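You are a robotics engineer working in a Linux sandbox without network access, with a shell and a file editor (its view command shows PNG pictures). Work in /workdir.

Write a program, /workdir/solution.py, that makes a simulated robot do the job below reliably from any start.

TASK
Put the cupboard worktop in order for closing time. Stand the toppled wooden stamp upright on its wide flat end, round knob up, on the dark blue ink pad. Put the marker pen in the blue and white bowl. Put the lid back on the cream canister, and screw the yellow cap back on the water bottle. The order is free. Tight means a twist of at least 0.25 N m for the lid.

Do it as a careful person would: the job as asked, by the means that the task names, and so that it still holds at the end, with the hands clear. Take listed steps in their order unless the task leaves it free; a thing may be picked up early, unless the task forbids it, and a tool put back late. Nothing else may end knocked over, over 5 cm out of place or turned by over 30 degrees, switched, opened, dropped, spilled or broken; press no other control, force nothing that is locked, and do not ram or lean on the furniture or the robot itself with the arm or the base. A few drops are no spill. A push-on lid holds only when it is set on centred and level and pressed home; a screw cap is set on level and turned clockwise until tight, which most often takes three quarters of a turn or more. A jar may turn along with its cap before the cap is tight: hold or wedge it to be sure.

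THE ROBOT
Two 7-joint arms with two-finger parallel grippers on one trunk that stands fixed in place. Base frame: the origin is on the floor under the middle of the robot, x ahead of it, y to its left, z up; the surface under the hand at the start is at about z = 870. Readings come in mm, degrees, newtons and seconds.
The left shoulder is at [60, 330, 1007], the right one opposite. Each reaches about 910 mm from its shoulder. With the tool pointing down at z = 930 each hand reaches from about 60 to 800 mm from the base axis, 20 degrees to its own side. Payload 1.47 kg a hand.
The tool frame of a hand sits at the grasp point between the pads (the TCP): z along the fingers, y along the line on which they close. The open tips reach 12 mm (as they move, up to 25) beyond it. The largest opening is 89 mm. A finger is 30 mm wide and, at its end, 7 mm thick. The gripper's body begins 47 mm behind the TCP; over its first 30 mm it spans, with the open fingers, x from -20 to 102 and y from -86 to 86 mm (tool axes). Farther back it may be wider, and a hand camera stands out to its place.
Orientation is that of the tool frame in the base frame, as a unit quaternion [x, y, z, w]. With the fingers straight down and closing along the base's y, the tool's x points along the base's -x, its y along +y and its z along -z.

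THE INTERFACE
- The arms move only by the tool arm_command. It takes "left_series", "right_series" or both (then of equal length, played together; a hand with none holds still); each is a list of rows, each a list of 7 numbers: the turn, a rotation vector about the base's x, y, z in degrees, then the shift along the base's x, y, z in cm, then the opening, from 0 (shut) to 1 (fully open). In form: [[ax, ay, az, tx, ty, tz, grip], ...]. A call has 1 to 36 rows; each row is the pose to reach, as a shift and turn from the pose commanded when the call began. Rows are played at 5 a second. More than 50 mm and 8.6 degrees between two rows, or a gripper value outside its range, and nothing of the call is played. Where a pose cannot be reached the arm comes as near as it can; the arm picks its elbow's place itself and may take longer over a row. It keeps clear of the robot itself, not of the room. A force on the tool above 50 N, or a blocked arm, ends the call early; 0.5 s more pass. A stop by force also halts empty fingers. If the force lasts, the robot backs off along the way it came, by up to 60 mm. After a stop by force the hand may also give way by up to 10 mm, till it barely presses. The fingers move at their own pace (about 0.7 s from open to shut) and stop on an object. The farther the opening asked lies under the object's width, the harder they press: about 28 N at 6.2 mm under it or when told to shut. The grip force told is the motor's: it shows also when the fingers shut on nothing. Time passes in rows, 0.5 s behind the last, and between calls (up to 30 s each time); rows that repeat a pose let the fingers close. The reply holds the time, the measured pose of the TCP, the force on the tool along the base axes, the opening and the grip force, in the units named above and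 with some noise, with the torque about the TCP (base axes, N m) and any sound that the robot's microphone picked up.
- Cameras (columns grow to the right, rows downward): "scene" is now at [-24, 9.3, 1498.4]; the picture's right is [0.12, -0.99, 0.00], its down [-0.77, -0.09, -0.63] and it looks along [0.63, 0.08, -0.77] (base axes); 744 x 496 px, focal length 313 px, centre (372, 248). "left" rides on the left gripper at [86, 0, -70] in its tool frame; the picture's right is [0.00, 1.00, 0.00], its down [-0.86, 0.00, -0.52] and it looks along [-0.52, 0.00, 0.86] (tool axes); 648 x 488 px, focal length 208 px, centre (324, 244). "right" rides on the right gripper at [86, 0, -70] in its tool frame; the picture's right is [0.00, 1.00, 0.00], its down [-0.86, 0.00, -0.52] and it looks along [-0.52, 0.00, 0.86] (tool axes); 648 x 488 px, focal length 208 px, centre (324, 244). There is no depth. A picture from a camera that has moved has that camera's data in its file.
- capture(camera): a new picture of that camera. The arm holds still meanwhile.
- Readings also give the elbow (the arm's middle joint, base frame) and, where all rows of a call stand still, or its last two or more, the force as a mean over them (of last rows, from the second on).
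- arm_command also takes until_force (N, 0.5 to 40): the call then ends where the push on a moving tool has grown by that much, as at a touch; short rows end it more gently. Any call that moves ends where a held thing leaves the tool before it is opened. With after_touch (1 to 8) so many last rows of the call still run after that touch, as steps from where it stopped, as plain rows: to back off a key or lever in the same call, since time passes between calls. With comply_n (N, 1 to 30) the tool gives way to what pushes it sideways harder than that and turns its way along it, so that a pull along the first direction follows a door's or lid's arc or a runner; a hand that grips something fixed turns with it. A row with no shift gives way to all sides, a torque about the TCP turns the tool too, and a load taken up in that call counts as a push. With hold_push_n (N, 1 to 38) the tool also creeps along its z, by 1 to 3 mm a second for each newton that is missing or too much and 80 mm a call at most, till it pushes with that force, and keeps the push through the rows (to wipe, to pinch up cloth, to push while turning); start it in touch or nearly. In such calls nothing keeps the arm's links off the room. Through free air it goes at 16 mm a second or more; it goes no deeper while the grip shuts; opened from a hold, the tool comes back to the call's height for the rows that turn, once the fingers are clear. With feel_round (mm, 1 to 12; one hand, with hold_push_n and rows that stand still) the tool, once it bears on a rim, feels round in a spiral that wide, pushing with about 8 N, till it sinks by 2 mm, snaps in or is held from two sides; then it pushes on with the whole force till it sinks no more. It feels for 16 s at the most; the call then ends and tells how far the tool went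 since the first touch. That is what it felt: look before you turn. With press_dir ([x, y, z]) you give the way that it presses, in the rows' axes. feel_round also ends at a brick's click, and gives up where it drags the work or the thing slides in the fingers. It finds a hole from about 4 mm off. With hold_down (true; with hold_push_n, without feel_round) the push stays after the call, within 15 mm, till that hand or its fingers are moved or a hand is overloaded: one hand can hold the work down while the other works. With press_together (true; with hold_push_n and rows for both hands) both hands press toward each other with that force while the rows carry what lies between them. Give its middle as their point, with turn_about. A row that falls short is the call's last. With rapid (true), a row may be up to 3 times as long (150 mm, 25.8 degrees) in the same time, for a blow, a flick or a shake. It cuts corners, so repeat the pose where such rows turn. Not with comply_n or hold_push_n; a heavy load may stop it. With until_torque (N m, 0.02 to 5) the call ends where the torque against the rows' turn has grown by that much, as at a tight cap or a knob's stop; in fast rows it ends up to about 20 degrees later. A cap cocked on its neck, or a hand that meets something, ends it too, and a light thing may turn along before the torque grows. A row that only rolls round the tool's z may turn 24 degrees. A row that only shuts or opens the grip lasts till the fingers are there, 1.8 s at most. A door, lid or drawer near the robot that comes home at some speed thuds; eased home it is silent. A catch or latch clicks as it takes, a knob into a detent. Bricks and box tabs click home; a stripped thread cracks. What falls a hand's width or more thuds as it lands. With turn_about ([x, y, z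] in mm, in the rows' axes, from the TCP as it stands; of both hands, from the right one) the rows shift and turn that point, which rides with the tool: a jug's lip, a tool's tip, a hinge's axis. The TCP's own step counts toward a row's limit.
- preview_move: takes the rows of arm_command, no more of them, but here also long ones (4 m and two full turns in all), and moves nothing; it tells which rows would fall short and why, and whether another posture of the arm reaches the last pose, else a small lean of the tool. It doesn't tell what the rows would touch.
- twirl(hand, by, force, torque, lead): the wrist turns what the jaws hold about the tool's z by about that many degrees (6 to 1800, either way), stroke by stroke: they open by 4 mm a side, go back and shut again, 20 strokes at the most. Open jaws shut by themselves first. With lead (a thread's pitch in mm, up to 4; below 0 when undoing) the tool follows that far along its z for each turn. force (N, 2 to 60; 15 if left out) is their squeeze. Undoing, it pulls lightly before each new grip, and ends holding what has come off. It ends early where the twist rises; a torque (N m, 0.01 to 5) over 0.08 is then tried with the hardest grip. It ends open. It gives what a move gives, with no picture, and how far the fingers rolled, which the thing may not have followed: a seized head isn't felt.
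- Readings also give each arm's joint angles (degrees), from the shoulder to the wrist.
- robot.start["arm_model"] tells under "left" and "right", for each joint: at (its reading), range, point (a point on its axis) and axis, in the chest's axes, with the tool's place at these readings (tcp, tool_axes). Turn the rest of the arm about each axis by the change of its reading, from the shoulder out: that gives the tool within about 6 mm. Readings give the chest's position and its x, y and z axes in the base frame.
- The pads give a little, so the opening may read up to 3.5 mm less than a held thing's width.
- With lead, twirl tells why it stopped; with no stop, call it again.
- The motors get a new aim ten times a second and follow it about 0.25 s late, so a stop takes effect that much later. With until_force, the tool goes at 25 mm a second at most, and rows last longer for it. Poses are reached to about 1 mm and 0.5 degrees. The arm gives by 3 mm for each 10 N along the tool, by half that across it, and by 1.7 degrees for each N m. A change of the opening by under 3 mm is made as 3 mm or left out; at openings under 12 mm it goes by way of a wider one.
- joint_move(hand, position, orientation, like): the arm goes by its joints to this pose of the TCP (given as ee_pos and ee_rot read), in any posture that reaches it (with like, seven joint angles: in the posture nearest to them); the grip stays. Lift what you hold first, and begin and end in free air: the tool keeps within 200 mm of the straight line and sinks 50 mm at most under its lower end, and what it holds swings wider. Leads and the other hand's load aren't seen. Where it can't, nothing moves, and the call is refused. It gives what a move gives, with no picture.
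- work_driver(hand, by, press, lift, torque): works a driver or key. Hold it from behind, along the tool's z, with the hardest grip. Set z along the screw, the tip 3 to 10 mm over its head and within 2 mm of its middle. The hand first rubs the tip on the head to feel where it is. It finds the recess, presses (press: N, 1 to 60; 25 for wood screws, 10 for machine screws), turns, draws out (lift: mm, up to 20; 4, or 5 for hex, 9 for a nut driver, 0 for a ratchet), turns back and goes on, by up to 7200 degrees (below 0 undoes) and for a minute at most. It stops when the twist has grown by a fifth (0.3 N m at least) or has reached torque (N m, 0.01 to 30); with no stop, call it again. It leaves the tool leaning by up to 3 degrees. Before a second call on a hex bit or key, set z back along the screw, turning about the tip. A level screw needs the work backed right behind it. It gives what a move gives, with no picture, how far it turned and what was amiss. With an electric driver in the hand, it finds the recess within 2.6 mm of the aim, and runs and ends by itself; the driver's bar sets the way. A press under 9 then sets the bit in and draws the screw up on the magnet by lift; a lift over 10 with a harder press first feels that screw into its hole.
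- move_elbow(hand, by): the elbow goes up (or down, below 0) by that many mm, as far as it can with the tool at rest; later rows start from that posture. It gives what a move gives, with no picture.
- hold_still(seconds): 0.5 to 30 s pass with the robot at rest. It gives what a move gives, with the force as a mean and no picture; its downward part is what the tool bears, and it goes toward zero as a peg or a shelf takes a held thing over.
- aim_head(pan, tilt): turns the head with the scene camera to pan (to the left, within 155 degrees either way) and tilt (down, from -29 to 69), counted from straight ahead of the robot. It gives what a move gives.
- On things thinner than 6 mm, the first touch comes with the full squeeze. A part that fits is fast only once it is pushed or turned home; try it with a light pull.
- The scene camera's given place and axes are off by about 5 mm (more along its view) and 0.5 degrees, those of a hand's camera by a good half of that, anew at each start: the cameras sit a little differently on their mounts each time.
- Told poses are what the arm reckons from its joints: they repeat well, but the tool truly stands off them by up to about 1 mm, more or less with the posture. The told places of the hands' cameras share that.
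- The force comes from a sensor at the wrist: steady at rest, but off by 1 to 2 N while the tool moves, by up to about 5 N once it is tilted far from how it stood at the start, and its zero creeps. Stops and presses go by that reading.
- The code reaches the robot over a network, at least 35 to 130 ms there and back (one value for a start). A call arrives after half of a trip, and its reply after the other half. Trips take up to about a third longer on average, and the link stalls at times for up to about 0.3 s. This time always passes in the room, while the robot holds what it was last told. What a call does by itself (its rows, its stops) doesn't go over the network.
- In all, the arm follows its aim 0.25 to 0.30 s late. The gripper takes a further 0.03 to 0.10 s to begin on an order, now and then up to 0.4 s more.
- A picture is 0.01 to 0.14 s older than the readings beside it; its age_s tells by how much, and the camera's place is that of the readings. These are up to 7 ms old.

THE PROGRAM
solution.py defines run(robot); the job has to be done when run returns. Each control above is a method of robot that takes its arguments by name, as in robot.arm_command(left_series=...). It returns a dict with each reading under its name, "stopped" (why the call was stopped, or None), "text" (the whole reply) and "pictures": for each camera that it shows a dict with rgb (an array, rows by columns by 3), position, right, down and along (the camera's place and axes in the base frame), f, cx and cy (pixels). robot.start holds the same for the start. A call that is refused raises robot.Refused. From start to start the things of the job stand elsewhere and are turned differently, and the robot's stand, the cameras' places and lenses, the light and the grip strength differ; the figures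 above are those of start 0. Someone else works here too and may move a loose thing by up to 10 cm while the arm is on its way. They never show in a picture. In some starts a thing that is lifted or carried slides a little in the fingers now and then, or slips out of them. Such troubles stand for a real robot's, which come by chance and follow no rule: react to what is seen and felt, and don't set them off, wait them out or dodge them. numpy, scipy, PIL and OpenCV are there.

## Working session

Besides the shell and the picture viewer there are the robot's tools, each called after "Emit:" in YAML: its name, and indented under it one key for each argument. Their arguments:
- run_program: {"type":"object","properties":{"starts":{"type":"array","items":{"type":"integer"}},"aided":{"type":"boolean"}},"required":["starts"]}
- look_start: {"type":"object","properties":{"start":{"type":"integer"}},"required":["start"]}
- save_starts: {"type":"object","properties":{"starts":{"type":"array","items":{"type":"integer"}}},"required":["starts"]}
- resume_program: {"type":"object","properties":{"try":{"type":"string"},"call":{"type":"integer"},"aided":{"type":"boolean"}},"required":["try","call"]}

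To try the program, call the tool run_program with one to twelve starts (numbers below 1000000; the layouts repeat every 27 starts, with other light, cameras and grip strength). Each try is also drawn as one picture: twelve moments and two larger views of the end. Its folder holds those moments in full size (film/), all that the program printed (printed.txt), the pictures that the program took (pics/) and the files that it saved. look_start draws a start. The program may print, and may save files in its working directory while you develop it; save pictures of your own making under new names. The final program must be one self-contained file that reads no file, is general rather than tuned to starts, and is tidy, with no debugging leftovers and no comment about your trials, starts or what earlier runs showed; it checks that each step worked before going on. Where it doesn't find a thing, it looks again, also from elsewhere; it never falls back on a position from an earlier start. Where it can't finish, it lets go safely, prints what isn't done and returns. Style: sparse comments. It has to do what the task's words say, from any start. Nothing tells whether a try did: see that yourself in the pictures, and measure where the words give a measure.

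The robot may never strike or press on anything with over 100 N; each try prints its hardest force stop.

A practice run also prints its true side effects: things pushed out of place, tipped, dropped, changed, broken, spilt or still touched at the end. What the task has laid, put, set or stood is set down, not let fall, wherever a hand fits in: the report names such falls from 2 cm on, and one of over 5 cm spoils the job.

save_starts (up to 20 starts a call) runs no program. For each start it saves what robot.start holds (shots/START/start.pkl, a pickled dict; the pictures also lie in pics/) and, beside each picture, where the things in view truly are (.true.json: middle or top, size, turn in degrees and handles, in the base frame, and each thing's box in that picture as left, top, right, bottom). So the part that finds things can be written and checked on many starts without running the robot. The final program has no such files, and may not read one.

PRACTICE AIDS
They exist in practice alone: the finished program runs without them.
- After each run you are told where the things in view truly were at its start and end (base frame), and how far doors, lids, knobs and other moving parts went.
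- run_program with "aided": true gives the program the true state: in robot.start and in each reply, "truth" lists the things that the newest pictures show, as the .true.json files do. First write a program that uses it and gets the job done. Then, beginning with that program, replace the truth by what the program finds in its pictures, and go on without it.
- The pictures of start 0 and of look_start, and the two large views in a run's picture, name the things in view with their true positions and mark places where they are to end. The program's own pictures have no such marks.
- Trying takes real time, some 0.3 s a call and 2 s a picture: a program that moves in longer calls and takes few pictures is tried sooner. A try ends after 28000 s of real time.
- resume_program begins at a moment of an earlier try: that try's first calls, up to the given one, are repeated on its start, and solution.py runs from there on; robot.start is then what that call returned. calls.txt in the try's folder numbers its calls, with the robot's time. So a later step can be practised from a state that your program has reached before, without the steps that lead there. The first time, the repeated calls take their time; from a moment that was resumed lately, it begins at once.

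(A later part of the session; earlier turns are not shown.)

```bash
cd /workdir && cat src/48_tasks.py
```

```text
# ---------------------------------------------------------------- routes for the steps

ROUND = range(0, 360, 15)


def pointing_down(yaw):
    return spin(EZ * yaw) @ DOWN


def pinch(point, R, openings, floor):
    """The tool pose that gets the pads as far round `point` as the floor allows, and how far that is."""
    corners = np.vstack([finger_corners(w) for w in openings]) @ R.T
    tip = tip_depth(openings[-1])
    room = point[2] - floor + (corners[:, 2] - tip * R[2, 2]).min()
    side = np.sign(R[2, 0])
    steps = lattice(np.arange(0, 12.1, 0.5), [0], np.arange(-9, 13.1, 0.5))
    spots = steps * [-side, 0, -1] + [0, 0, tip]
    fits = (spots @ R[2] - tip * R[2, 2]) <= room
    bite = np.where(fits, np.minimum(15 - steps[:, 0], steps[:, 2]) - 0.05 * steps[:, 0], -99)
    return Pose(point - R @ spots[np.argmax(bite)], R), bite.max()


def parking(hand):
    def route(yaw):
        return [Pose(np.array([420, 420 * SIDE[hand], TOP + 400]),
                     spin(EZ * (yaw - 90 * SIDE[hand])) @ spin(EY * -22) @ DOWN)]
    return Task([(abs(yaw) / 5, yaw) for yaw in (0, -15, 15)], route)


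def drawing_back(hand, R, load):
    """Takes a hand out of the way without tipping it."""
    def route(key):
        x, y, yaw = key
        return [Pose(np.array([x, y * SIDE[hand], TOP + 370]), spin(EZ * yaw) @ R)]
    keys = product((460, 400, 520), (370, 310, 430), (0, -30, 30, -60, 60))
    options = [(np.hypot(k[0] - 460, k[1] - 370) / 12 + abs(k[2]) / 10, k) for k in keys]
    return carrying(load, options, route, 0) if load else Task(options, route)


def looking_down(spot):
    def route(key):
        yaw, height = key
        R = pointing_down(yaw)
        return [Pose(at_height(spot, HIGH + height) - 30 * R[:, 0], R)]
    return Task([(k[1] / 10, k) for k in product(ROUND[::2], (10, 60))], route)


def carrying(load, options, route, slack, touch=()):
    """A task with a load, at the end of which the fingers open by `slack`."""
    return Task(options, route, load.width + slack, load.width, touch, load)


def taking_from_above(at, name, height, width, opening):
    """Fingers straight down round a cap or a knob, their tips `height` over the thing's foot."""
    def route(yaw):
        grasp = Pose(at[name].p + EZ * (height + tip_depth(width)), pointing_down(yaw))
        return [grasp.shifted(EZ * 65), grasp]
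    return Task([(0, yaw) for yaw in ROUND], route, opening, width, (name,))


def taking_cap(at):
    return taking_from_above(at, "cap", 2.5, 2 * CAP_R, 54)


def taking_lid(at):
    return taking_from_above(at, "lid", LID_CROWN + 3, 20.5, 46)


def hop(shift):
    """The steps of a shift along the top, lifted on the way by as much as its z says."""
    return shift * EZ, shift, shift * [1, 1, 0]


def holding_bottle(at, way, shift):
    """Level fingers that come down on both sides of the bottle."""
    def route(key):
        turn, height = key
        hold = Pose(at["bottle"].p + EZ * height, np.c_[EZ, heading(way + turn - 90), heading(way + turn)])
        over = backed(hold, 10).shifted(EZ * (238 - height))
        return [over, hold.shifted(EZ * 55), hold, *(hold.shifted(step) for step in hop(shift))]
    return Task([(abs(k[0]) / 7 + abs(k[1] - 112) / 3, k) for k in product((0, -7, 7), (112, 104, 118))],
                route, SPAN, BOTTLE_WAIST, ("bottle",))


def topping(at, load, rim, aside, level):
    """Brings a cap or a lid over its vessel, to the side at first so that the camera sees past it."""
    def route(yaw):
        R = pointing_down(yaw) @ level
        seat = Pose(at[HOMES[load.name]].p + EZ * rim - R @ load.grasp.p, R)
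        view = seat.shifted(EZ * 42 - aside * heading(bearing(R[:, 0])))
        return [view, seat.shifted(EZ * 12), seat.shifted(-EZ * 16)]
    return carrying(load, [(0, yaw) for yaw in ROUND], route, 15, (HOMES[load.name],))


def capping(at, load):
    return topping(at, load, BOTTLE_H, 25, np.eye(3))


def lidding(at, load):
    return topping(at, load, CANISTER_H, 60, spin(np.degrees(np.cross(load.grasp.R[:, 2], -EZ))))


def taking(touch, grasp, keys, opening, width):
    """Comes at a thing along the fingers; `grasp` gives the pose and the cost for each key."""
    def route(key):
        pose = grasp(*key)[0]
        return [backed(pose, 68), pose]
    options = [(grasp(*key)[1], key) for key in keys]
    return Task([option for option in options if np.isfinite(option[0])], route, opening, width, touch)


def shallowness(bite):
    return np.inf if bite < 3 else 0.6 * max(10 - bite, 0) ** 2


def taking_pen(at):
    def grasp(along, pitch, roll, flip):
        pen = at["pen"]
        R = pen.R @ spin(EX * roll) @ spin(EY * pitch) @ pointing_down(flip)
        pose, bite = pinch(pen(EX * along), R, (36, 2 * PEN_R), pen.p[2] - PEN_R + 2)
        return pose, abs(along) / 5 + abs(pitch) / 4 + abs(roll) + shallowness(bite + 1.5)
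    return taking(["pen"], grasp, product((0, -22, 22, -44, 44), (0, -15, 15, -30, 30), (0, -7, 7), (0, 180)), 36, 17)


def pen_rest(slope):
    """Where the middle of a sloping pen lies lowest in the bowl: its distance off the axis and its height."""
    line = np.linspace(PEN_R - PEN_HALF, PEN_HALF - PEN_R, 40)[:, None] * spin(EY * -slope)[:, 0]
    spots = lattice(np.arange(0, 34.0), [0], np.arange(45, 85.0))
    clear = solid_distance(("shell", BOWL_INSIDE), spots[:, None] + line).min(1) > PEN_R
    return min(spots[clear], key=lambda spot: spot[2] + 0.1 * spot[0])


def dropping_off_pen(at, load):
    slopes = {30: 0, 20: 3, 8: 40}
    rests = {slope: pen_rest(slope) for slope in slopes}
    unrolled = spin(EX * np.degrees(np.arctan2(-load.grasp.R[2, 1], -load.grasp.R[2, 2])))
    tool = Pose(np.zeros(3), unrolled) @ load.grasp.inverse()

    def route(key):
        way, slope, end, roll = key
        frame = Pose(at["bowl"].p, spin(EZ * way))
        pen = frame @ Pose(rests[slope] + EZ * 3, spin(EY * -slope) @ spin(EX * roll) @ spin(EZ * end))
        release = pen @ tool
        return [release.shifted(EZ * 62), release, backed(release, 45).shifted(EZ * 15)]
    keys = product(ROUND, rests, (0, 180), (0, -20, 20, -40, 40))
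    return carrying(load, [(slopes[k[1]] + abs(k[3]) / 6, k) for k in keys], route, 17)


def taking_knob(at):
    """A hold on the stamp's knob; if it lies, the fingers lean toward the foot, so as to end up above the top."""
    stamp = at["stamp"]

    def from_above(tilt, yaw):
        R = pointing_down(yaw) @ spin(EY * tilt)
        return Pose(stamp(KNOB) - R[:, 2] * (tip_depth(31) - 14), R), tilt / 3

    def across(tilt, roll, flip):
        R = spin(EZ * bearing(stamp.R[:, 2])) @ spin(EX * roll) @ spin(EY * tilt) @ pointing_down(flip)
        pose, bite = pinch(stamp(KNOB - EZ * 2), R, (48, 31), stamp(KNOB)[2] - 13)
        return pose, 6 + abs(tilt - 35) / 3 + abs(roll) / 3 + shallowness(bite)
    if stamp.lean < 30:
        return taking(["stamp"], from_above, product((0, 25), ROUND), 48, 31)
    return taking(["stamp"], across, product((10, 18, 26, 34, 42, 50), (0, -8, 8), (0, 180)), 48, 31)


def taking_foot(at):
    """A hold on both ends of the lying stamp's foot, with the fingertips short of its sole."""
    stamp = at["stamp"]

    def grasp(tilt, clearance, flip):
        frame = Pose(stamp.p, spin(EZ * bearing(stamp.R[:, 2])))
        R = spin(EY * tilt) @ pointing_down(flip)
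        sine, cosine = np.sin(np.radians(tilt)), np.cos(np.radians(tilt))
        tips = np.array([3 + 15 * cosine, 0, clearance - 16 + 15 * sine])
        bite = 16 - tips[2] - (tips[0] - 11) * sine / cosine
        return frame @ Pose(tips - R[:, 2] * tip_depth(62), R), abs(tilt - 35) / 3 + shallowness(bite) + propping
    propping = 2 * abs(stamp.lean - 90)
    level = stamp.lean > 60 and abs(stamp.R[2, 0]) < 0.12
    keys = product((14, 20, 26, 33, 40, 47), (4, 10, 15.5), (0, 180)) if level else ()
    return taking(["stamp", "foot"], grasp, keys, 77, 62)


def standing_stamp(at, load):
    def route(yaw):
        release = at["pad"] @ Pose(EZ * PAD_H, spin(EZ * yaw)) @ load.grasp.inverse()
        return [release.shifted(EZ * 40), release, backed(release, 60)]
    options = [(8 * abs(np.sin(np.radians(yaw))), yaw) for yaw in range(0, 360, 10)]
    return carrying(load, options, route, 17, ("pad",))


def seizing(at, name, point, depths, width, yaws):
    """A hold at any tilt round a point of a thing, with the fingertips at one of these depths under it."""
    middle = at[name](point)

    def grasp(yaw, tilt, roll, depth, flip):
        R = spin(EZ * (bearing(at[name].R[:, 2]) + yaw)) @ spin(EX * roll) @ spin(EY * tilt) @ pointing_down(flip)
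        pose, bite = pinch(middle, R, (width + 15, width), middle[2] - depth)
        return pose, abs(tilt) / 5 + abs(roll) + abs(point[0]) + shallowness(bite + 1)
    keys = product(yaws, range(-45, 46, 15), (0, -10, 10), depths, (0, 180))
    return taking([name, "foot"] if name == "stamp" and point[2] < 18 else [name], grasp, keys, width + 15, width)


def any_holds(name, pose):
    """All the holds that may get a thing out of a corner."""
    if name == "pen":
        return [taking_pen]
    yaws = ROUND[:12] if pose.lean < 30 else range(-45, 46, 15)
    holds = [{"cap": (EZ * 8, [6], 2 * CAP_R, yaws), "lid": (EZ * 38, [10], 20.5, yaws),
              "stamp": (KNOB - EZ * 2, [13, 6], 31, yaws)}[name]]
    if name == "stamp" and abs(pose.R[2, 1]) > 0.9:
        holds += [((0, 0, 10), [12, 3], 62, [0]), *(((x, 0, 9), [12, 3], 18, [90]) for x in (-25, 25))]
    return [partial(seizing, name=name, point=p, depths=d, width=w, yaws=y) for p, d, w, y in holds]


def laying_out(at, load, spots):
    """Sets a thing down the way it lay, at the clearest of some spots; the stamp with its knob toward the robot."""
    lay, middle = load.source, cover(load.name)[:, :3].mean(0)

    def route(key):
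        spot, yaw = key
        R = spin(EZ * yaw) @ lay.R
        release = Pose(at_height(spots[spot] - R @ middle, lay.p[2]), R) @ load.grasp.inverse()
        return [release.shifted(EZ * 55), release.shifted(EZ * 10), backed(release, 60)]

    def awkward(yaw):
        return abs(wrap(bearing(lay.R[:, 2]) + yaw - 180)) / 4 if lay.lean > 30 else 0
    room = Room({name: pose for name, pose in at.items() if name != load.name})
    clear = room.gap(spots[:, None] + [EZ * 5, EZ * 60], 0).min(1)
    costs = np.maximum(130 - clear, 0) / 2 + [apart(spot, (450, 0)) / 15 + apart(spot, lay.p) / 30 for spot in spots]
    keys = product(np.argsort(costs)[:12], ROUND[::2])
    return carrying(load, [(costs[spot] + awkward(yaw), (spot, yaw)) for spot, yaw in keys], route, 17)
```

```bash
cd /workdir && cat src/50_worker.py
```

```text
# ---------------------------------------------------------------- moving and looking

WORKTOP = (190, 880, -520, 460)
SPHERE = np.vstack([lathe([(0.7, -0.7), (1, 0), (0.7, 0.7)], 8), EZ, -EZ])
FINDING_ORDER = ("canister", "bowl", "lid", "pad", "roll", "spray", "cap", "bottle", "stamp", "pen")


def around(p, reach):
    return p[0] - reach, p[0] + reach, p[1] - reach, p[1] + reach


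def differs(name, a, b, by):
    points = np.vstack([cue.points for cue in KINDS[name].cues if cue.sign > 0])
    if KINDS[name].symmetry != 360:
        points = points[:1] * 0
    return np.linalg.norm(a(points) - b(points), axis=1).max() > by


class Worker:
    """The robot, and what it knows of the worktop."""

    def __init__(self, robot):
        self.robot, self.state = robot, dict(robot.start)
        chest = Pose(np.array(self.state["chest position"]), np.array(self.state["chest axes"]).T)
        self.arms = {hand: Arm(self.state["arm_model"][hand], chest) for hand in HANDS}
        self.mounts = {camera: np.zeros(6) for camera in ("scene", *HANDS)}
        self.seats = {hand: self.tool(hand).inverse()(self.state["pictures"][hand]["position"]) for hand in HANDS}
        self.aims = {hand: self.tool(hand) for hand in HANDS}
        self.grips = dict.fromkeys(HANDS, SPAN)
        self.at, self.loads, self.spots = {}, {}, None
        self.placed, self.parked, self.sightings = set(), set(), dict.fromkeys(HANDS, 0.25)
        self.wall, self.sounds, self.bottle_lift, self.setbacks = np.inf, "", 0.0, 0

    def call(self, control, **arguments):
        try:
            reply = getattr(self.robot, control)(**arguments)
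        except self.robot.Refused as refusal:
            raise Trouble(f"{control} was refused: {refusal}")
        self.state.update(reply)
        self.sounds += reply.get("heard", "") + " "
        return reply

    def tool(self, hand):
        return Pose(np.array(self.state[hand + "_ee_pos"], float),
                    Rotation.from_quat(self.state[hand + "_ee_rot"]).as_matrix())

    def joints(self, hand):
        return np.array(self.state[hand + "_joint angles"], float)

    def opening(self, hand):
        return self.state[hand + "_opening"]

    def held(self, hand):
        return self.tool(hand) @ self.loads[hand].grasp

    def play(self, hand, steps, **guards):
        grip = float(np.clip(self.grips[hand] / SPAN, 0, 1))
        rows = [[*map(float, turn), *map(float, shift / 10), grip] for turn, shift in steps]
        reply = self.call("arm_command", **{hand + "_series": rows}, **guards)
        aim = Pose(self.aims[hand].p + steps[-1][1], spin(steps[-1][0]) @ self.aims[hand].R)
        short = any("out of reach" in key for key in reply) or not aim.near(self.tool(hand), 8, 3)
        lost = short or reply["stopped"] or "hold_push_n" in guards
        self.aims[hand] = self.tool(hand) if lost else aim
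        self.check_load(hand)
        return reply

    def stand(self, hand, rows, **guards):
        return self.play(hand, [(0 * EZ, 0 * EZ)] * rows, **guards)

    def move(self, hand, goal, pace=40.0, feel=None):
        """Moves the tool straight to a pose, `pace` mm a row; with `feel` (N), tells whether a touch ended it."""
        self.parked.discard(hand)
        for _ in range(3):
            shift, turn = goal.p - self.aims[hand].p, turn_between(self.aims[hand].R, goal.R)
            size = max(np.linalg.norm(shift) / pace, np.linalg.norm(turn) / min(8, pace / 2))
            if size < 0.01:
                return False
            count = int(size) + 1
            steps = [(turn * t, shift * t) for t in np.minimum(np.arange(1, count + 2) / count, 1)[:36]]
            stopped = self.play(hand, steps, **({"until_force": feel} if feel else {}))["stopped"]
            if stopped and not feel:
                raise Trouble(f"the {hand} hand was stopped: {stopped}")
            if stopped or (count <= 36 and goal.near(self.tool(hand), 8, 3)):
                return bool(stopped)
        raise Trouble(f"the {hand} hand fell short of its goal")

    def settle(self, hand, goal):
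        for _ in range(3):
            if goal.near(self.tool(hand), 0.8, 0.6):
                break
            self.aims[hand] = self.tool(hand)
            self.move(hand, goal, 15)

    def spread(self, hand, opening):
        self.grips[hand] = opening
        self.stand(hand, 2)

    def check_load(self, hand):
        load = self.loads.get(hand)
        if load and self.opening(hand) < load.width / 2:
            del self.loads[hand]
            raise Trouble(f"the {load.name} slipped out of the fingers")

    def room(self, hand, skip=(), other=None):
        other = self.joints(OTHER[hand]) if other is None else other
        things = {name: pose for name, pose in self.at.items() if name not in skip}
        if "stamp" in things:
            things["foot"] = things["stamp"]
        balls = self.arms[OTHER[hand]].balls(other, SPAN)
        balls[:4, 3] += 50  # The controller keeps this far from the other upper arm.
        return Room(things, self.wall, balls)

    def plan(self, hand, task):
        # After setbacks the choice is varied, as the same way might fail in the same way.
        whims = np.random.default_rng(self.setbacks).uniform(0, 10 * min(self.setbacks, 3), len(task.options))
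        task = task._replace(options=[(cost + whim, key) for (cost, key), whim in zip(task.options, whims)])
        return plan(hand, self.arms[hand], self.room(hand), task, self.joints(hand), self.opening(hand))

    def set_out(self, way, opening):
        """Follows a plan up to the pose over its route; False if the controller knows no such way."""
        hand, (out, raised, entry, _) = way.hand, way.lead
        pace = 28 if hand in self.loads else 42
        for pose in (out, raised):
            if np.linalg.norm(pose.p - self.tool(hand).p) > 8:
                self.move(hand, pose, pace)
        if hand not in self.loads:
            self.grips[hand] = opening
        if way.posture is None:
            self.move(hand, entry, pace)
            return True
        try:
            stopped = self.call("joint_move", hand=hand, position=entry.p.tolist(), like=way.posture.tolist(),
                                orientation=Rotation.from_matrix(entry.R).as_quat().tolist())["stopped"]
        except Trouble:
            return False
        self.parked.discard(hand)
        self.aims[hand] = self.tool(hand) if stopped else entry
        self.stand(hand, 1)
        if stopped:
            raise Trouble(f"the {hand} arm was stopped: {stopped}")
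        return True

    def go(self, hand, task):
        """Goes to the start of one of the task's routes and returns that route, or None if there is no way."""
        for _ in range(3):
            way = self.plan(hand, task)
            if way is None:
                break
            if self.set_out(way, task.opening):
                self.move(hand, way.lead[-1], 28)
                return task.route(way.key)
            task = without(task, way.key)
        return None

    def lift(self, hand, by):
        tool = self.aims[hand] = self.tool(hand)
        self.move(hand, aloft(self.arms[hand], tool, min(tool.p[2] + by, HIGH + 60)), 8, feel=12)

    def park(self, hand):
        for _ in range(6):
            load = self.loads.get(hand)
            if hand in self.parked or (not load and self.go(hand, parking(hand))):
                break
            if self.go(hand, drawing_back(hand, self.tool(hand).R, load)):
                if not load:
                    self.go(hand, parking(hand))
                break
            self.lift(hand, 50)
        else:
            raise Trouble(f"the {hand} arm has no free way back")
        self.parked.add(hand)

    def view(self, camera, picture, target=None):
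        """A picture without what the arms cover; given a target, without what they cover of that thing."""
        if camera in HANDS:
            picture = {**picture, "position": self.tool(camera)(self.seats[camera])}
        view, parts, depth = View(camera, picture, self.mounts[camera]), [], np.inf
        if target:
            depth = np.linalg.norm(self.at[target](KINDS[target].outlines[0].points.mean(0)) - view.told.p)
        for hand in HANDS:
            if hand == camera:
                parts += [self.tool(hand)(part) for part in gripper_parts(self.opening(hand))]
            else:
                balls = self.arms[hand].balls(self.joints(hand), self.opening(hand))
                parts += [b[:3] + b[3] * SPHERE for b in balls if np.linalg.norm(b[:3] - view.told.p) < depth]
        if camera in HANDS and self.sightings[camera] < 0.5 and self.opening(camera) > SPAN - 0.6:
            self.calibrate(camera, view)
        return view.hiding(parts)

    def calibrate(self, hand, view):
        """Finds how a hand's camera sits on its mount from the clearest sight of the open fingers so far."""
        before = view.mount.copy()
        quality = fit({"fingers": self.tool(hand)}, [view], [0] * 6, None, [hand], (12, 6, 3, 1.5))[1]["fingers"]
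        if quality > self.sightings[hand]:
            self.sightings[hand] = quality
        else:
            view.mount[:] = before

    def look(self, camera, target=None):
        return self.view(camera, self.call("capture", camera=camera)["pictures"][camera], target)

    def past_loads(self, view):
        return view.hiding([self.held(hand)(np.vstack([o.points for o in KINDS[load.name].outlines]))
                            for hand, load in self.loads.items() if load.name != "bottle"])

    def fitted(self, name, pose, views):
        """A thing's pose as fitted to the pictures, and the share of its outline that bears it out."""
        poses, quality = fit({name: pose}, views)
        if name == "stamp" and abs(pose.R[2, 1]) > 0.85 and "pad" in self.at:
            for _ in range(2):
                rest = propped(poses[name], self.at["pad"])
                if not rest.near(poses[name], 1, 1):
                    poses, quality = fit({name: rest}, views, (30, 30, 0.5, 5, 5, 30), STANDING.shifted(rest(KNOB)))
        return poses[name], quality[name]

    def find(self, name, views, area=WORKTOP, least=0.5):
        others = Room({n: pose for n, pose in self.at.items() if n != name and not self.together(n, name)})
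        poses = search(name, views, area, TOP, others)
        if name in ("stamp", "cap", "pen") and "pad" in self.at:
            parts = [EZ * 15, KINDS[name].cues[0].points.mean(0)]
            poses += [pose for pose in search(name, views, around(self.at["pad"].p, 80), TOP + PAD_H, others)
                      if over_pad(pose(parts), self.at["pad"]).any()]
        if name == "lid" and name in self.placed:
            poses += search(name, views, area, TOP + LID_SEAT, others)
        best, most = None, 0.0
        for pose in poses:
            pose, quality = self.fitted(name, pose, views)
            value = score(name, pose, views)[0]
            if value > least and value * (0.5 + quality) > most:
                best, most = pose, value * (0.5 + quality)
        return best

    def together(self, a, b):
        return any({a, b} == {name, HOMES[name]} for name in self.placed - {"stamp"})

    def loose(self):
        """The things that can be looked for; of two that are put together, one leads."""
        led = {"cap": "cap", "lid": "canister", "pen": "pen"}
        skip = [led.get(name) for name in self.placed] + [load.name for load in self.loads.values()]
        return [name for name in FINDING_ORDER if name not in skip]

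    def note(self, name, pose):
        for other in self.at:
            if self.together(name, other):
                self.at[other] = self.at[other].shifted((pose.p - self.at[name].p) * [1, 1, 0])
        self.at[name] = pose

    def survey(self, views, names=None):
        """Finds things anew, and returns those that these views do not show."""
        missing = []
        for name in names or self.loose():
            pose = self.find(name, views)
            if pose:
                self.note(name, pose)
            else:
                missing.append(name)
        backs = {"bowl": BOWL_R, "spray": 40, "lid": LID_R, "bottle": BOTTLE_R, "canister": CANISTER_R}
        self.wall = max([self.at[n].p[0] + size for n, size in backs.items() if n in self.at] + [740])
        return missing

    def refresh(self, views):
        """Follows up things that have left their places, and tells whether there were any."""
        changed = False
        for name in self.loose():
            value, seen = score(name, self.at[name], views) if name in self.at else (0, 0)
            if seen and value < 0.3:
                found = self.find(name, views, around(self.at[name].p, 140), 0.6)
                if found and differs(name, self.at[name], found, 12):
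                    self.note(name, found)
                    changed = True
        return changed

    def locate(self, name, views, least=0.4):
        """Measures where a thing is from close by."""
        for pose in (self.at[name], None):
            pose = pose or self.find(name, views, around(self.at[name].p, 140), 0.4)
            if pose:
                pose, quality = self.fitted(name, pose, views)
                value, seen = score(name, pose, views)
                if quality * (0.6 + (value if seen else 0.25)) > least:
                    self.at[name] = pose
                    return
        raise Trouble(f"the {name} is not where it was")

    def measure_load(self, hand, view):
        """Measures how the held thing sits between the pads: as it was taken, or else after sliding there."""
        load, tool = self.loads[hand], self.tool(hand)
        pads = backed(tool, 10 - tip_depth(load.width))
        turn = {"cap": 0.0, "lid": 1.0}.get(load.name, 0.5)
        for give, least in ((1, 0.4), (4, 0.25)):
            slack = (give, 1, 0.7 * give, 2 * turn, 3 * turn * give, 2 * turn)
            poses, quality = fit({load.name: tool @ load.grasp}, [view], slack, pads, reaches=(3 * give, 4, 3, 1.5))
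            if quality[load.name] > least:
                self.loads[hand] = load._replace(grasp=tool.inverse() @ poses[load.name])
                return
        raise Trouble(f"the {load.name} does not sit in the fingers as it should")

    def look_down(self, spots):
        """Pictures from over each spot and over its mirror image."""
        views = []
        for hand in HANDS:
            for x, y in spots:
                if self.go(hand, looking_down((x, y * SIDE[hand]))):
                    views.append(self.look(hand))
            self.park(hand)
        return views

    def overview(self):
        for hand in HANDS:
            self.park(hand)
        return [self.look(camera) for camera in self.mounts]

    def take_stock(self, first=False):
        """Looks over the whole worktop, and again from other places while something is missing."""
        views = self.overview()
        if first:
            self.survey(views)
        views += self.look_down([(450, 150)])
        if first:
            self.survey(views)
            marks = {n: self.at[n] for n in ("canister", "lid", "pad", "cap", "bottle") if n in self.at}
            fit(marks, views, cameras=["scene"], reaches=(14, 8, 4, 3))
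        missing = self.survey(views)
        for spots in ([(545, 170), (330, 110)], [(545, 360), (340, 330)]):
            if set(missing) - {"roll"}:
                views = self.look_down(spots)
                missing = self.survey(views, missing) if views else missing
        if self.spots is None and self.at:
            # The worktop's edges are not known, but what lies between two things on it is on it too.
            pairs = combinations_with_replacement([at_height(pose.p, TOP) for pose in self.at.values()], 2)
            self.spots = np.mean(list(pairs), 1)

    def get_ready(self):
        self.survey([self.view(*item) for item in self.robot.start["pictures"].items()])
        self.call("aim_head", pan=0, tilt=48)
        self.take_stock(first=True)
```

```bash
cd /workdir && cat src/60_jobs.py
```

```text
# ---------------------------------------------------------------- the jobs

class Tidier(Worker):
    def approach(self, hand, name, make_task, choose=None):
        """Goes to the start of a route aimed at a thing, watching for changes; returns the route as seen from there."""
        for _ in range(5):
            task = make_task()
            way = choose() if choose else self.plan(hand, task)
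            if way is None:
                raise Trouble(f"no free way to the {name}")
            if not self.set_out(way, task.opening):
                self.park(hand)
                continue
            views = [self.past_loads(self.look(camera)) for camera in (hand, "scene")]
            if self.refresh(views):
                continue
            planned = self.at[name]
            self.move(hand, way.lead[-1], 24)
            view = self.look(hand, name)
            if hand in self.loads:
                self.measure_load(hand, view)
            if any(load.name == name for load in self.loads.values()):
                pose, quality = self.fitted(name, planned, [self.past_loads(view)])
                self.at[name] = pose if quality > 0.2 else planned
            else:
                self.locate(name, [self.past_loads(view)])
            task = make_task()
            route = task.route(way.key)
            gap, reach = extremes(self.arms[hand], self.room(hand), task, [route])
            if gap[0] > 0 and reach[0] < 647 and not differs(name, planned, self.at[name], 12):
                return route
        raise Trouble(f"the hand could not be set over the {name}")

    def confirm(self, hand, name, tolerance):
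        """Makes sure that a thing has not moved while the hand came down to it."""
        expected = self.at[name]
        self.locate(name, [self.past_loads(self.look(hand, name))], 0.26)
        if apart(expected.p, self.at[name].p) > tolerance:
            raise Trouble(f"the {name} has moved")

    def close_on(self, hand, name, route, width):
        (before, grasp), opening = route[:2], self.grips[hand]
        self.move(hand, before, 15)
        blocked = self.move(hand, grasp, 4, feel=4) and np.linalg.norm(self.tool(hand).p - grasp.p) > 4
        if not blocked:
            self.settle(hand, grasp)
            self.spread(hand, 0)
        if blocked or abs(self.opening(hand) - width) > max(4, width / 8):
            self.spread(hand, opening)
            self.move(hand, before, 10)
            raise Trouble(f"the fingers did not get round the {name}")
        self.loads[hand] = Load(name, self.tool(hand).inverse() @ self.at[name], self.opening(hand), self.at[name])

    def let_go(self, hand, slack):
        self.at[self.loads[hand].name] = self.held(hand)
        self.spread(hand, min(self.loads.pop(hand).width + slack, SPAN))

    def best_pick(self, hand, name, grasping, placing):
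        """A plan to take a thing in such a way that it can then be put in its place."""
        task, best = grasping(self.at), None
        for _ in range(8):
            pick = self.plan(hand, task)
            if pick is None or (best and pick.cost > best.cost - 20):
                break
            load = Load(name, task.route(pick.key)[-1].inverse() @ self.at[name], task.width, self.at[name])
            place = plan(hand, self.arms[hand], self.room(hand, [name]), placing(self.at, load), pick.final, load.width)
            if place:
                best = cheapest([best, pick._replace(cost=pick.cost + place.cost)])
            task = without(task, pick.key)
        return best

    def take(self, name, graspings, placing, hands=HANDS):
        picks = [(self.best_pick(hand, name, grasping, placing), grasping) for hand in hands for grasping in graspings]
        pick, grasping = min(picks, key=lambda item: item[0].cost if item[0] else np.inf)
        if pick is None:
            raise NoWay(f"neither hand can bring the {name} to its place")
        hand, ready = pick.hand, [pick]
        route = self.approach(hand, name, lambda: grasping(self.at),
                              lambda: ready.pop() if ready else self.best_pick(hand, name, grasping, placing))
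        self.close_on(hand, name, route, grasping(self.at).width)
        del self.at[name]
        self.move(hand, self.tool(hand).shifted(EZ * 35), 10)
        self.measure_load(hand, self.look(hand))
        return hand

    def bring(self, hand, placing, target):
        return self.approach(hand, target, lambda: placing(self.at, self.loads[hand]))

    def bottle_shifts(self, hand):
        """Shifts that leave room to turn the cap with this hand, the least first."""
        bottle, room = self.at["bottle"], Room(self.at)
        turns = np.array([pointing_down(yaw) for yaw in ROUND])
        for draw, swerve in [(0, 0), *product((35, 70, 110, 160, 210, 260, 310), (0, -15, 15, -35, 35, -70, 70))]:
            shift = draw * heading(bearing(self.arms[hand].points[0] - bottle.p) + swerve)
            path = np.linspace(bottle.p, bottle.p + shift, 12)
            lifts = [lift for lift in (4, 22, 66) if room.gap(path + EZ * (lift + 40), 43, ["bottle"]).min() > 0
                     and room.gap(path[:, None] + lathe([(BOTTLE_R, lift)], 12), 2, ["bottle"]).min() > 0]
            landing = room.gap(path[-1] + lathe([(BOTTLE_R, 5), (0, 5)], 12), 8, ["bottle"]).min()
            sweep = hand_gap(room, Task([], None, 46, 46, ("bottle",)), np.tile(path[-1] + EZ * 230, (24, 1)), turns)
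            if sweep.min() > 0 and not draw:
                yield shift
            elif sweep.min() > 0 and lifts and landing > 0 and WORKTOP[0] + 70 < path[-1, 0] and abs(path[-1, 1]) < 330:
                yield shift + EZ * lifts[0]

    def choose_capping(self):
        """Which hand caps, from where the other holds the bottle, how it shifts it, and whether it goes first."""
        options, cap = [], Load("cap", Pose(EZ * 27, DOWN), 2 * CAP_R)
        trials = [(np.linalg.norm(s[:2]) / 3 + s[2] / 2 + 20 * s.any(), hand, s)
                  for hand in HANDS for s in self.bottle_shifts(hand)]
        for effort, hand, shift in sorted(trials, key=lambda trial: trial[0]):
            if options and min(option[0] for option in options) < 60 + effort:
                break
            for way in np.arange(0, 141, 20) * SIDE[hand]:
                hold = self.plan(OTHER[hand], holding_bottle(self.at, way, shift))
                if hold is None:
                    continue
                arm, room = self.arms[hand], self.room(hand, other=hold.final)
                room.things["bottle"] = self.at["bottle"].shifted(shift * [1, 1, 0])
                top = plan(hand, arm, room, capping(room.things, cap))
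                first = top and plan(hand, arm, room, taking_cap(self.at), self.joints(hand))
                pick = first or (top and self.plan(hand, taking_cap(self.at)))
                if pick:
                    cost = hold.cost + top.cost + pick.cost + effort + (0 if first else 45)
                    options.append((cost, hand, way, shift, bool(first)))
        if not options:
            raise NoWay("the hands cannot get at the cap and the bottle together")
        return min(options, key=lambda option: option[0])[1:]

    def shift_bottle(self, hand, shift):
        if np.linalg.norm(shift[:2]) > 5:
            start = self.tool(hand)
            up, across, down = (start.shifted(step) for step in hop(shift))
            self.move(hand, up, 6)
            self.move(hand, across, 8)
            self.move(hand, down.shifted(-EZ * 3), 3, feel=3)
            self.note("bottle", self.at["bottle"].shifted(shift * [1, 1, 0]))

    def hold_bottle(self, hand, way, shift):
        route = self.approach(hand, "bottle", lambda: holding_bottle(self.at, way, shift))
        self.move(hand, route[0], 15)
        if self.move(hand, route[1], 5, feel=4):
            raise Trouble("the fingers met something over the bottle")
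        self.confirm(hand, "bottle", 6)
        self.close_on(hand, "bottle", route[1:], BOTTLE_WAIST)
        self.bottle_lift = shift[2]
        self.shift_bottle(hand, shift)

    def release_bottle(self, hand):
        self.shift_bottle(hand, at_height(self.loads[hand].source.p - self.held(hand).p, self.bottle_lift))
        self.let_go(hand, SPAN)
        self.at["bottle"] = self.at["bottle"].upright(TOP)
        self.move(hand, backed(self.tool(hand), 10).shifted(EZ * 130), 12)

    def lower(self, hand, over):
        """Lowers the load by way of a pose till it touches, and returns the height of its foot over the worktop."""
        if not self.move(hand, over, 5, feel=5):
            self.settle(hand, over)
            if not self.move(hand, over.shifted(-EZ * 40), 2, feel=4):
                raise Trouble(f"nothing was felt under the {self.loads[hand].name}")
        return self.height(hand)

    def height(self, hand):
        return self.held(hand).p[2] - TOP

    def twirl(self, hand, **arguments):
        reply = self.call("twirl", hand=hand, **arguments)
        self.aims[hand] = self.tool(hand)
        return reply["stopped"] or "", reply.get("fingers rolled", 0.0)

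    def screw_cap(self, hand):
        if self.lower(hand, self.bring(hand, capping, "bottle")[1]) > BOTTLE_H - 3.5:
            self.stand(hand, 10, hold_push_n=8, feel_round=4)
            self.stand(hand, 5, hold_push_n=2)
        if not CAP_SEAT - 2 < self.height(hand) < BOTTLE_H - 3.5:
            raise Trouble("the cap does not go over the neck")
        load = self.loads.pop(hand)
        stopped, rolled = self.twirl(hand, by=900, force=15, torque=0.35, lead=3)
        # A cap that is cocked on the thread jams long before it is down.
        if "torque asked for" in stopped and rolled > 150:
            self.at["cap"] = self.at["bottle"].shifted(EZ * CAP_SEAT)
            self.placed.add("cap")
        else:
            self.twirl(hand, by=-900, force=25, lead=-3)
            self.spread(hand, 0)
            if self.opening(hand) > load.width - 4:
                self.loads[hand] = load
        if hand not in self.loads:
            self.spread(hand, 46)
            self.lift(hand, 35)
        if "cap" not in self.placed:
            raise Trouble("the cap did not screw down tight")

    def cap_bottle(self):
        hand, way, shift, hold_first = self.choose_capping()
        holder = OTHER[hand]
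        if hold_first:
            self.hold_bottle(holder, way, shift)
        self.take("cap", [taking_cap], capping, [hand])
        if not hold_first:
            self.park(hand)
            self.hold_bottle(holder, way, shift)
        self.screw_cap(hand)
        self.park(hand)
        self.release_bottle(holder)

    def press_lid(self, hand):
        """Presses on the knob with shut fingers, and returns the lid's height under the push."""
        reach = LID_H + tip_depth(0)
        touch = Pose(self.at["lid"].p + EZ * reach, pointing_down(bearing(-self.tool(hand).R[:, 0])))
        self.spread(hand, 0)
        self.move(hand, touch.shifted(EZ * 14), 10)
        if not self.move(hand, touch.shifted(-EZ * 8), 2, feel=4):
            raise Trouble("the lid's knob was not felt")
        self.stand(hand, 12, hold_push_n=22)
        height = self.tool(hand).p[2] - reach - TOP
        self.move(hand, touch.shifted(EZ * 40), 8)
        return height

    def lid_canister(self):
        hand = self.take("lid", [taking_lid], lidding)
        self.sounds = ""
        if self.lower(hand, self.bring(hand, lidding, "canister")[1]) > LID_SEAT + 8:
            self.stand(hand, 10, hold_push_n=10, feel_round=6)
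            self.stand(hand, 5, hold_push_n=2)
        if self.height(hand) > LID_SEAT + 8:
            raise Trouble("the lid does not go over the rim")
        self.let_go(hand, 20)
        self.at["lid"] = self.at["lid"].upright(TOP + LID_SEAT)
        self.move(hand, self.tool(hand).shifted(EZ * 55), 12)
        self.locate("lid", [self.look(hand, "lid")])
        if apart(self.at["lid"].p, self.at["canister"].p) > 8:
            raise Trouble("the lid is not on the canister")
        height = self.press_lid(hand)
        if self.sounds.rfind("snap") <= self.sounds.rfind("pop") and height > LID_SEAT + 1.5:
            raise Trouble("the lid did not snap home")
        self.placed.add("lid")

    def pen_shows(self, hand):
        """Whether the pen's black ends show in the bowl."""
        view = self.look(hand)
        hollow = lattice(np.arange(-64, 65, 2), np.arange(-64, 65, 2), [BOWL_H - 8])
        hollow = view.pixels(self.at["bowl"](hollow[np.hypot(*hollow.T[:2]) < 64]))
        return np.sum(sample(view.layers["dark"] * view.free, hollow) > 0.8) > 20

    def put_pen_away(self):
        hand = self.take("pen", [taking_pen], dropping_off_pen)
        over, release, away = self.bring(hand, dropping_off_pen, "bowl")
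        self.move(hand, over, 15)
        if self.move(hand, release, 3, feel=3) and self.tool(hand).p[2] > release.p[2] + 12:
            raise Trouble("the pen met something over the bowl")
        self.confirm(hand, "bowl", 14)
        self.let_go(hand, 17)
        self.move(hand, away, 10)
        if not self.pen_shows(hand):
            self.lift(hand, 80)
            self.spread(hand, SPAN)
            if not self.pen_shows(hand):
                del self.at["pen"]
                raise Trouble("the pen is not in the bowl")
        self.placed.add("pen")

    def stamp_stands(self):
        foot = "stamp" in self.at and self.at["pad"].inverse() @ self.at["stamp"]
        return foot and foot.lean < 12 and np.hypot(*foot.p[:2]) < 18

    def stand_stamp(self):
        if not self.stamp_stands():
            hand = self.take("stamp", [taking_knob, taking_foot], standing_stamp)
            over, release, _ = self.bring(hand, standing_stamp, "pad")
            self.move(hand, over, 15)
            if self.lower(hand, release.shifted(EZ * 10)) > PAD_H + 14:
                raise Trouble("the stamp met something over the pad")
            self.let_go(hand, 17)
            self.move(hand, backed(self.tool(hand), 60), 8)
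            self.park(hand)
            del self.at["stamp"]
            self.take_stock()
            if not self.stamp_stands():
                raise Trouble("the stamp does not stand on the pad")
        self.placed.add("stamp")

    def put_down(self, hand):
        route = self.go(hand, laying_out(self.at, self.loads[hand], self.spots))
        if route is None:
            raise Trouble(f"there is no place to set the {self.loads[hand].name} down")
        self.lower(hand, route[1])
        self.let_go(hand, 17)
        self.move(hand, backed(self.tool(hand), 60), 10)

    def finish(self, name):
        job = {"cap": self.cap_bottle, "lid": self.lid_canister, "pen": self.put_pen_away, "stamp": self.stand_stamp}
        try:
            job[name]()
        except NoWay:
            if self.loads:
                raise
            print(f"The {name} is laid out in a clear place first.")
            self.put_down(self.take(name, any_holds(name, self.at[name]), partial(laying_out, spots=self.spots)))
            self.take_stock()
            job[name]()
        self.refresh(self.overview())

    def recover(self):
        """Frees both hands, sets down what is still held and takes stock anew."""
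        for hand in sorted(HANDS, key=lambda h: abs(self.tool(h).R[2, 2]), reverse=True):
            if hand in self.loads and self.loads[hand].name == "bottle":
                self.release_bottle(hand)
            elif hand in self.loads and hand not in self.parked:
                self.lift(hand, 40)
            self.park(hand)
        for hand in list(self.loads):
            self.refresh([self.past_loads(view) for view in self.overview()])
            self.put_down(hand)
        self.take_stock()

    def give_up(self, hand):
        """Sets down whatever the hand holds on what is below it, and draws the hand back."""
        if hand in self.loads and self.move(hand, self.tool(hand).shifted(-EZ * (self.height(hand) + 20)), 5, feel=4):
            self.let_go(hand, 28)
            self.lift(hand, 130)
        self.park(hand)

    def attempt(self, step, *arguments):
        try:
            step(*arguments)
        except Trouble as trouble:
            print(f"Trouble: {trouble}.")
            self.setbacks += 1
            return False
        return True

    def regroup(self):
        if not any(self.attempt(self.recover) for _ in range(3)):
            for hand in HANDS:
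                self.attempt(self.give_up, hand)
            return self.attempt(self.recover)
        return True

    def tidy(self):
        if not (self.attempt(self.get_ready) or self.regroup()):
            return
        for name in [name for repeats in (2, 2, 1) for name in HOMES for _ in range(repeats)]:
            if name not in self.placed and name in self.at and HOMES[name] in self.at:
                if not (self.attempt(self.finish, name) or self.regroup()):
                    return
            if "stamp" in self.placed and not self.stamp_stands():
                self.placed.remove("stamp")


def run(robot):
    tidier = Tidier(robot)
    tidier.tidy()
    for name, wanted in WANTED.items():
        if name not in tidier.placed:
            print(f"Not done: the {name} is not {wanted}.")
```

```bash
cd /workdir && cat dev/mkres.py dev/rs.py dev/log.py dev/hollow.py dev/ed.py dev/tl.sh; ls runs | tail -30
```

```text
"""mkres.py RUN CALL placed,.. [code] -> /tmp/res.py, an extra that restores the state (dev only)"""
from rs import *
import base64
L=load(sys.argv[1]); n=int(sys.argv[2]); e=[x for x in L if x['kind']=='call'][n-1]
st={k:v for k,v in L[0]['state'].items() if k not in('pictures','truth')}; st['pictures']={c:{'position':p['position']} for c,p in L[0]['state']['pictures'].items()}
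blob=base64.b64encode(pickle.dumps((st,e['state'],e['at'],e['loads'],e['mounts']))).decode()
code=sys.argv[4] if len(sys.argv)>4 else 't.get_ready=t.take_stock; t.tidy(); print(t.placed)'
open('/tmp/res.py','w').write(f'''
def _real_run(robot):
    import base64
    st,state,at,loads,mounts=_pk.loads(base64.b64decode("{blob}"))
    _LOG[0]["state"]=st
    class Rb: start=st
    t=Tidier(Rb); t.robot=robot; t.state.update(state); t.mounts=mounts; t.sightings=dict.fromkeys(HANDS,1)
    t.at={{k:Pose(v[1],v[2]) for k,v in at.items()}}; t.aims={{h:t.tool(h) for h in HANDS}}; t.wall=t.at["bowl"].p[0]+75
    t.grips={{h:t.opening(h) for h in HANDS}}
    t.placed=set({[x for x in sys.argv[3].split(',') if x]!r})
    exec({code!r},globals(),locals())
''')
import sys; sys.path.insert(0,'/workdir/dev')
from lv import *
def restore(L,n=None):
    calls=[e for e in L if e['kind']=='call']; e=calls[-1 if n is None else n-1]
    w=worker(L); w.state.update(e['state']); w.sightings=dict.fromkeys(HANDS,1); w.mounts=e['mounts']
    w.at={k:P(v) for k,v in e['at'].items()}; w.loads={h:Load(l[1],P(l[2]),l[3],None) for h,l in e['loads'].items()}
    w.aims={h:w.tool(h) for h in HANDS}; w.wall=max(740,w.at['bowl'].p[0]+75)
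    return w,e
if __name__=='__main__':
  for run in ('runs/015_start0','runs/015_start8'):
    L=load(run); w,e=restore(L); h=list(w.loads)[0]
    task=parking(h)._replace(load=carried(*w.loads[h][:2])); way=w.plan(h,task); q=w.joints(h)
    print(q,way.posture,way.cost,way.lead[0].p,way.lead[1].p)
    path=q+np.linspace(0,1,16)[:,None]*(way.posture-q); tcp,R=w.arms[h].chain(path)[:2]
    print(np.linalg.norm(tcp-np.linspace(tcp[0],tcp[-1],16),axis=1).max(),tcp[:,2].min(),np.degrees(np.arccos(-R[:,2,2])))
    n,e,nxt=captures(L)[-1]; w,e=restore(L,n); v,w=getview(L,e,None,w); v=w.past_loads(v)
    p,qq=fit({'bowl':w.at['bowl']},[v],(30,30,0,0,0,0)); print(p['bowl'].p,qq,score('bowl',p['bowl'],[v]),[support([c],p['bowl'].p[None],np.eye(3)[None],[v]) for c in KINDS['bowl'].cues])
  L=load('runs/015_start2'); V=[]
  for n,e,nxt in captures(L)[:5]:
    w,_=restore(L,20); V.append(getview(L,e,None,w)[0])
  w,_=restore(L,20)
  for k,p in w.at.items(): print(k,np.round(score(k,p,V),2),support(KINDS[k].cues,p.p[None],p.R[None],V).T*100)


# ---- development logging (not part of the final program)
import pickle as _pk, traceback as _tb, time as _tm
_real_run = run
_LOG = []
def _ev(kind, **kw): _LOG.append(dict(kind=kind, **kw))
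def _plain(x):
    if isinstance(x, Pose): return ("pose", x.p.copy(), x.R.copy())
    if isinstance(x, Load): return ("load", x.name, _plain(x.grasp), x.width)
    if isinstance(x, dict): return {k: _plain(v) for k, v in x.items()}
    if isinstance(x, np.ndarray): return x.copy()
    return x
def _wrap(cls, name):
    inner = getattr(cls, name)
    def outer(self, *a, **k):
        _ev("in", fn=name, args=[x for x in a if isinstance(x, (str, int, float))])
        try:
            return inner(self, *a, **k)
        except Trouble as t:
            _ev("trouble", fn=name, text=str(t)); raise
        finally:
            _ev("out", fn=name, args=[x for x in a if isinstance(x, (str, int, float))], at=_plain(self.at), loads=_plain(self.loads), mounts=_plain(self.mounts))
    setattr(cls, name, outer)
for _n in ("survey", "refresh", "locate", "measure_load", "get_ready", "close_on", "park", "approach", "take", "cap_bottle", "lid_canister", "put_pen_away", "stand_stamp", "recover", "choose_capping", "put_down", "take_stock", "screw_cap", "confirm"):
    if hasattr(Tidier, _n): _wrap(Tidier, _n)
_call = Worker.call
def _logged(self, control, **a):
    r = _call(self, control, **a)
    rec = {k: v for k, v in r.items() if k != "pictures"}
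    pics = {c: {**p, "rgb": cv2.imencode(".png", p["rgb"])[1]} for c, p in (r.get("pictures") or {}).items()}
    _ev("call", control=control, args={k: (v[-1], len(v)) if k.endswith("series") else v for k, v in a.items()}, reply=rec, pics=pics,
        state={k: v for k, v in self.state.items() if k.startswith(("left", "right"))}, cpu=_tm.process_time(),
        at=_plain(self.at), loads=_plain(self.loads), mounts=_plain(self.mounts))
    return r
Worker.call = _logged
def run(robot):
    _ev("start", state={k: v for k, v in robot.start.items()})
    try:
        _real_run(robot)
    except Exception:
        print(_tb.format_exc()[-1500:])
    finally:
        _pk.dump(_LOG, open("log.pkl", "wb"))
import sys,os,json; sys.path.insert(0,'/workdir/dev')
from rs import *
import PIL.Image as I
def feat(v,cap):
    far=bearing(cap.p-v.told.p); out=[]
    arcs=np.array([[heading(far+a)*r+EZ*CAP_H for a in range(-60,61,15)] for r in np.arange(4,16,0.5)])+cap.p
    shine=(1-sample(v.layers['black'],v.pixels(arcs))/2).mean(1)
    return shine
rows=[]; ims=[];tags=[]
for run in sorted(glob.glob('runs/0*')):
    if not os.path.exists(run+'/log.pkl') or int(run.split('/')[-1][:3])<20: continue
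    L=load(run); n=0
    if 'f' not in L[0]['state'].get('pictures',{}).get('left',{}): pass
    for i,e in enumerate(L):
        if e['kind']=='call':
            n+=1
            if e['pics']: c=e;k=n
        if e['kind']=='out' and e['fn']=='measure_load' and e['args'][0] in e['loads'] and e['loads'][e['args'][0]][1]=='cap':
            h=e['args'][0]; v,w=getview(L,c,e['mounts']) if 0 else (None,None)
            w=worker(L); w.sightings=dict.fromkeys(HANDS,1); v,w=getview(L,c,e['mounts'],w); cap=w.tool(h)@P(e['loads'][h][2])
            t=truth(c['reply'].get('truth')).get('cap',{})
            rows.append((run[5:],k,t.get('tilt',-1),cap.p[2],feat(v,cap)))
L=load('runs/028_start110'); w=worker(L); mounts=[e for e in L if 'mounts' in e][-1]['mounts']
for f in sorted(glob.glob('runs/027_start110/pics/*_right.png')):
    j=json.load(open(f[:-4]+'.json')); z=j['position'][2]
    if not (abs(z-1002)<2 or abs(z-1222)<2): continue
    v=View('right',{**j,'rgb':np.array(I.open(f).convert('RGB'))},mounts['right']); ax=np.array([j['right'],j['down'],j['along']]).T
    R=ax@np.array([[0,1,0],[-.8575,0,-.5145],[-.5145,0,.8575]]); tool=Pose(np.array(j['position'])-R@[86,0,-70],R)
    p,q=fit({'cap':Pose(tool(EZ*27),np.eye(3))},[v],(2,2,1,0,0,0))
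    if q['cap']>0.3: rows.append(('027',f[-13:-10],-1,p['cap'].p[2],feat(v,p['cap'])))
def ratio(s): return s[8:17].min()/s[17:23].max()
rows.sort(key=lambda r:ratio(r[4])); print(len(rows))
for r in rows[:22]+rows[-2:]: print(r[0],r[1],r[2],'z %.0f'%r[3],'%.2f'%ratio(r[4]),(r[4][::2]*100).astype(int))
H,T,V,A,PL,K,W,J=['/workdir/src/'+x+'.py' for x in('10_head','20_things','30_vision','40_arm','45_plan','48_tasks','50_worker','60_jobs')]
def sub(f,a,b,n=1):
    s=open(f).read(); assert s.count(a)>=1,(f,a); open(f,'w').write(s.replace(a,b) if n==0 else s.replace(a,b,n))
def between(f,a,b,new):
    s=open(f).read(); i=s.index(a); j=len(s) if b is None else s.index(b,i); open(f,'w').write(s[:i]+new+s[j:])
#!/bin/bash
# compact timeline: tl.sh RUN [from to]
python3 /workdir/dev/lv.py runs/$1 t $2 $3 | grep -v "> park\|capture" | sed 's/stopped in row [0-9]* ([a-z]* hand): //; s/the force on the tool changed by as much as was asked.*; the[^{]*/TOUCH /; s/arm_com //; s/until_force/uf/; s/, / /g' | cut -c1-${W:-150}
025_start4
026_start10
026_start15
026_start16
026_start17
026_start18
026_start19
026_start20
026_start22
026_start23
026_start25
026_start5
026_start9
027_start100
027_start101
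027_start102
027_start103
027_start104
027_start105
027_start106
027_start107
027_start108
027_start109
027_start110
027_start111
028_start101
028_start107
028_start108
028_start110
029_start110
```

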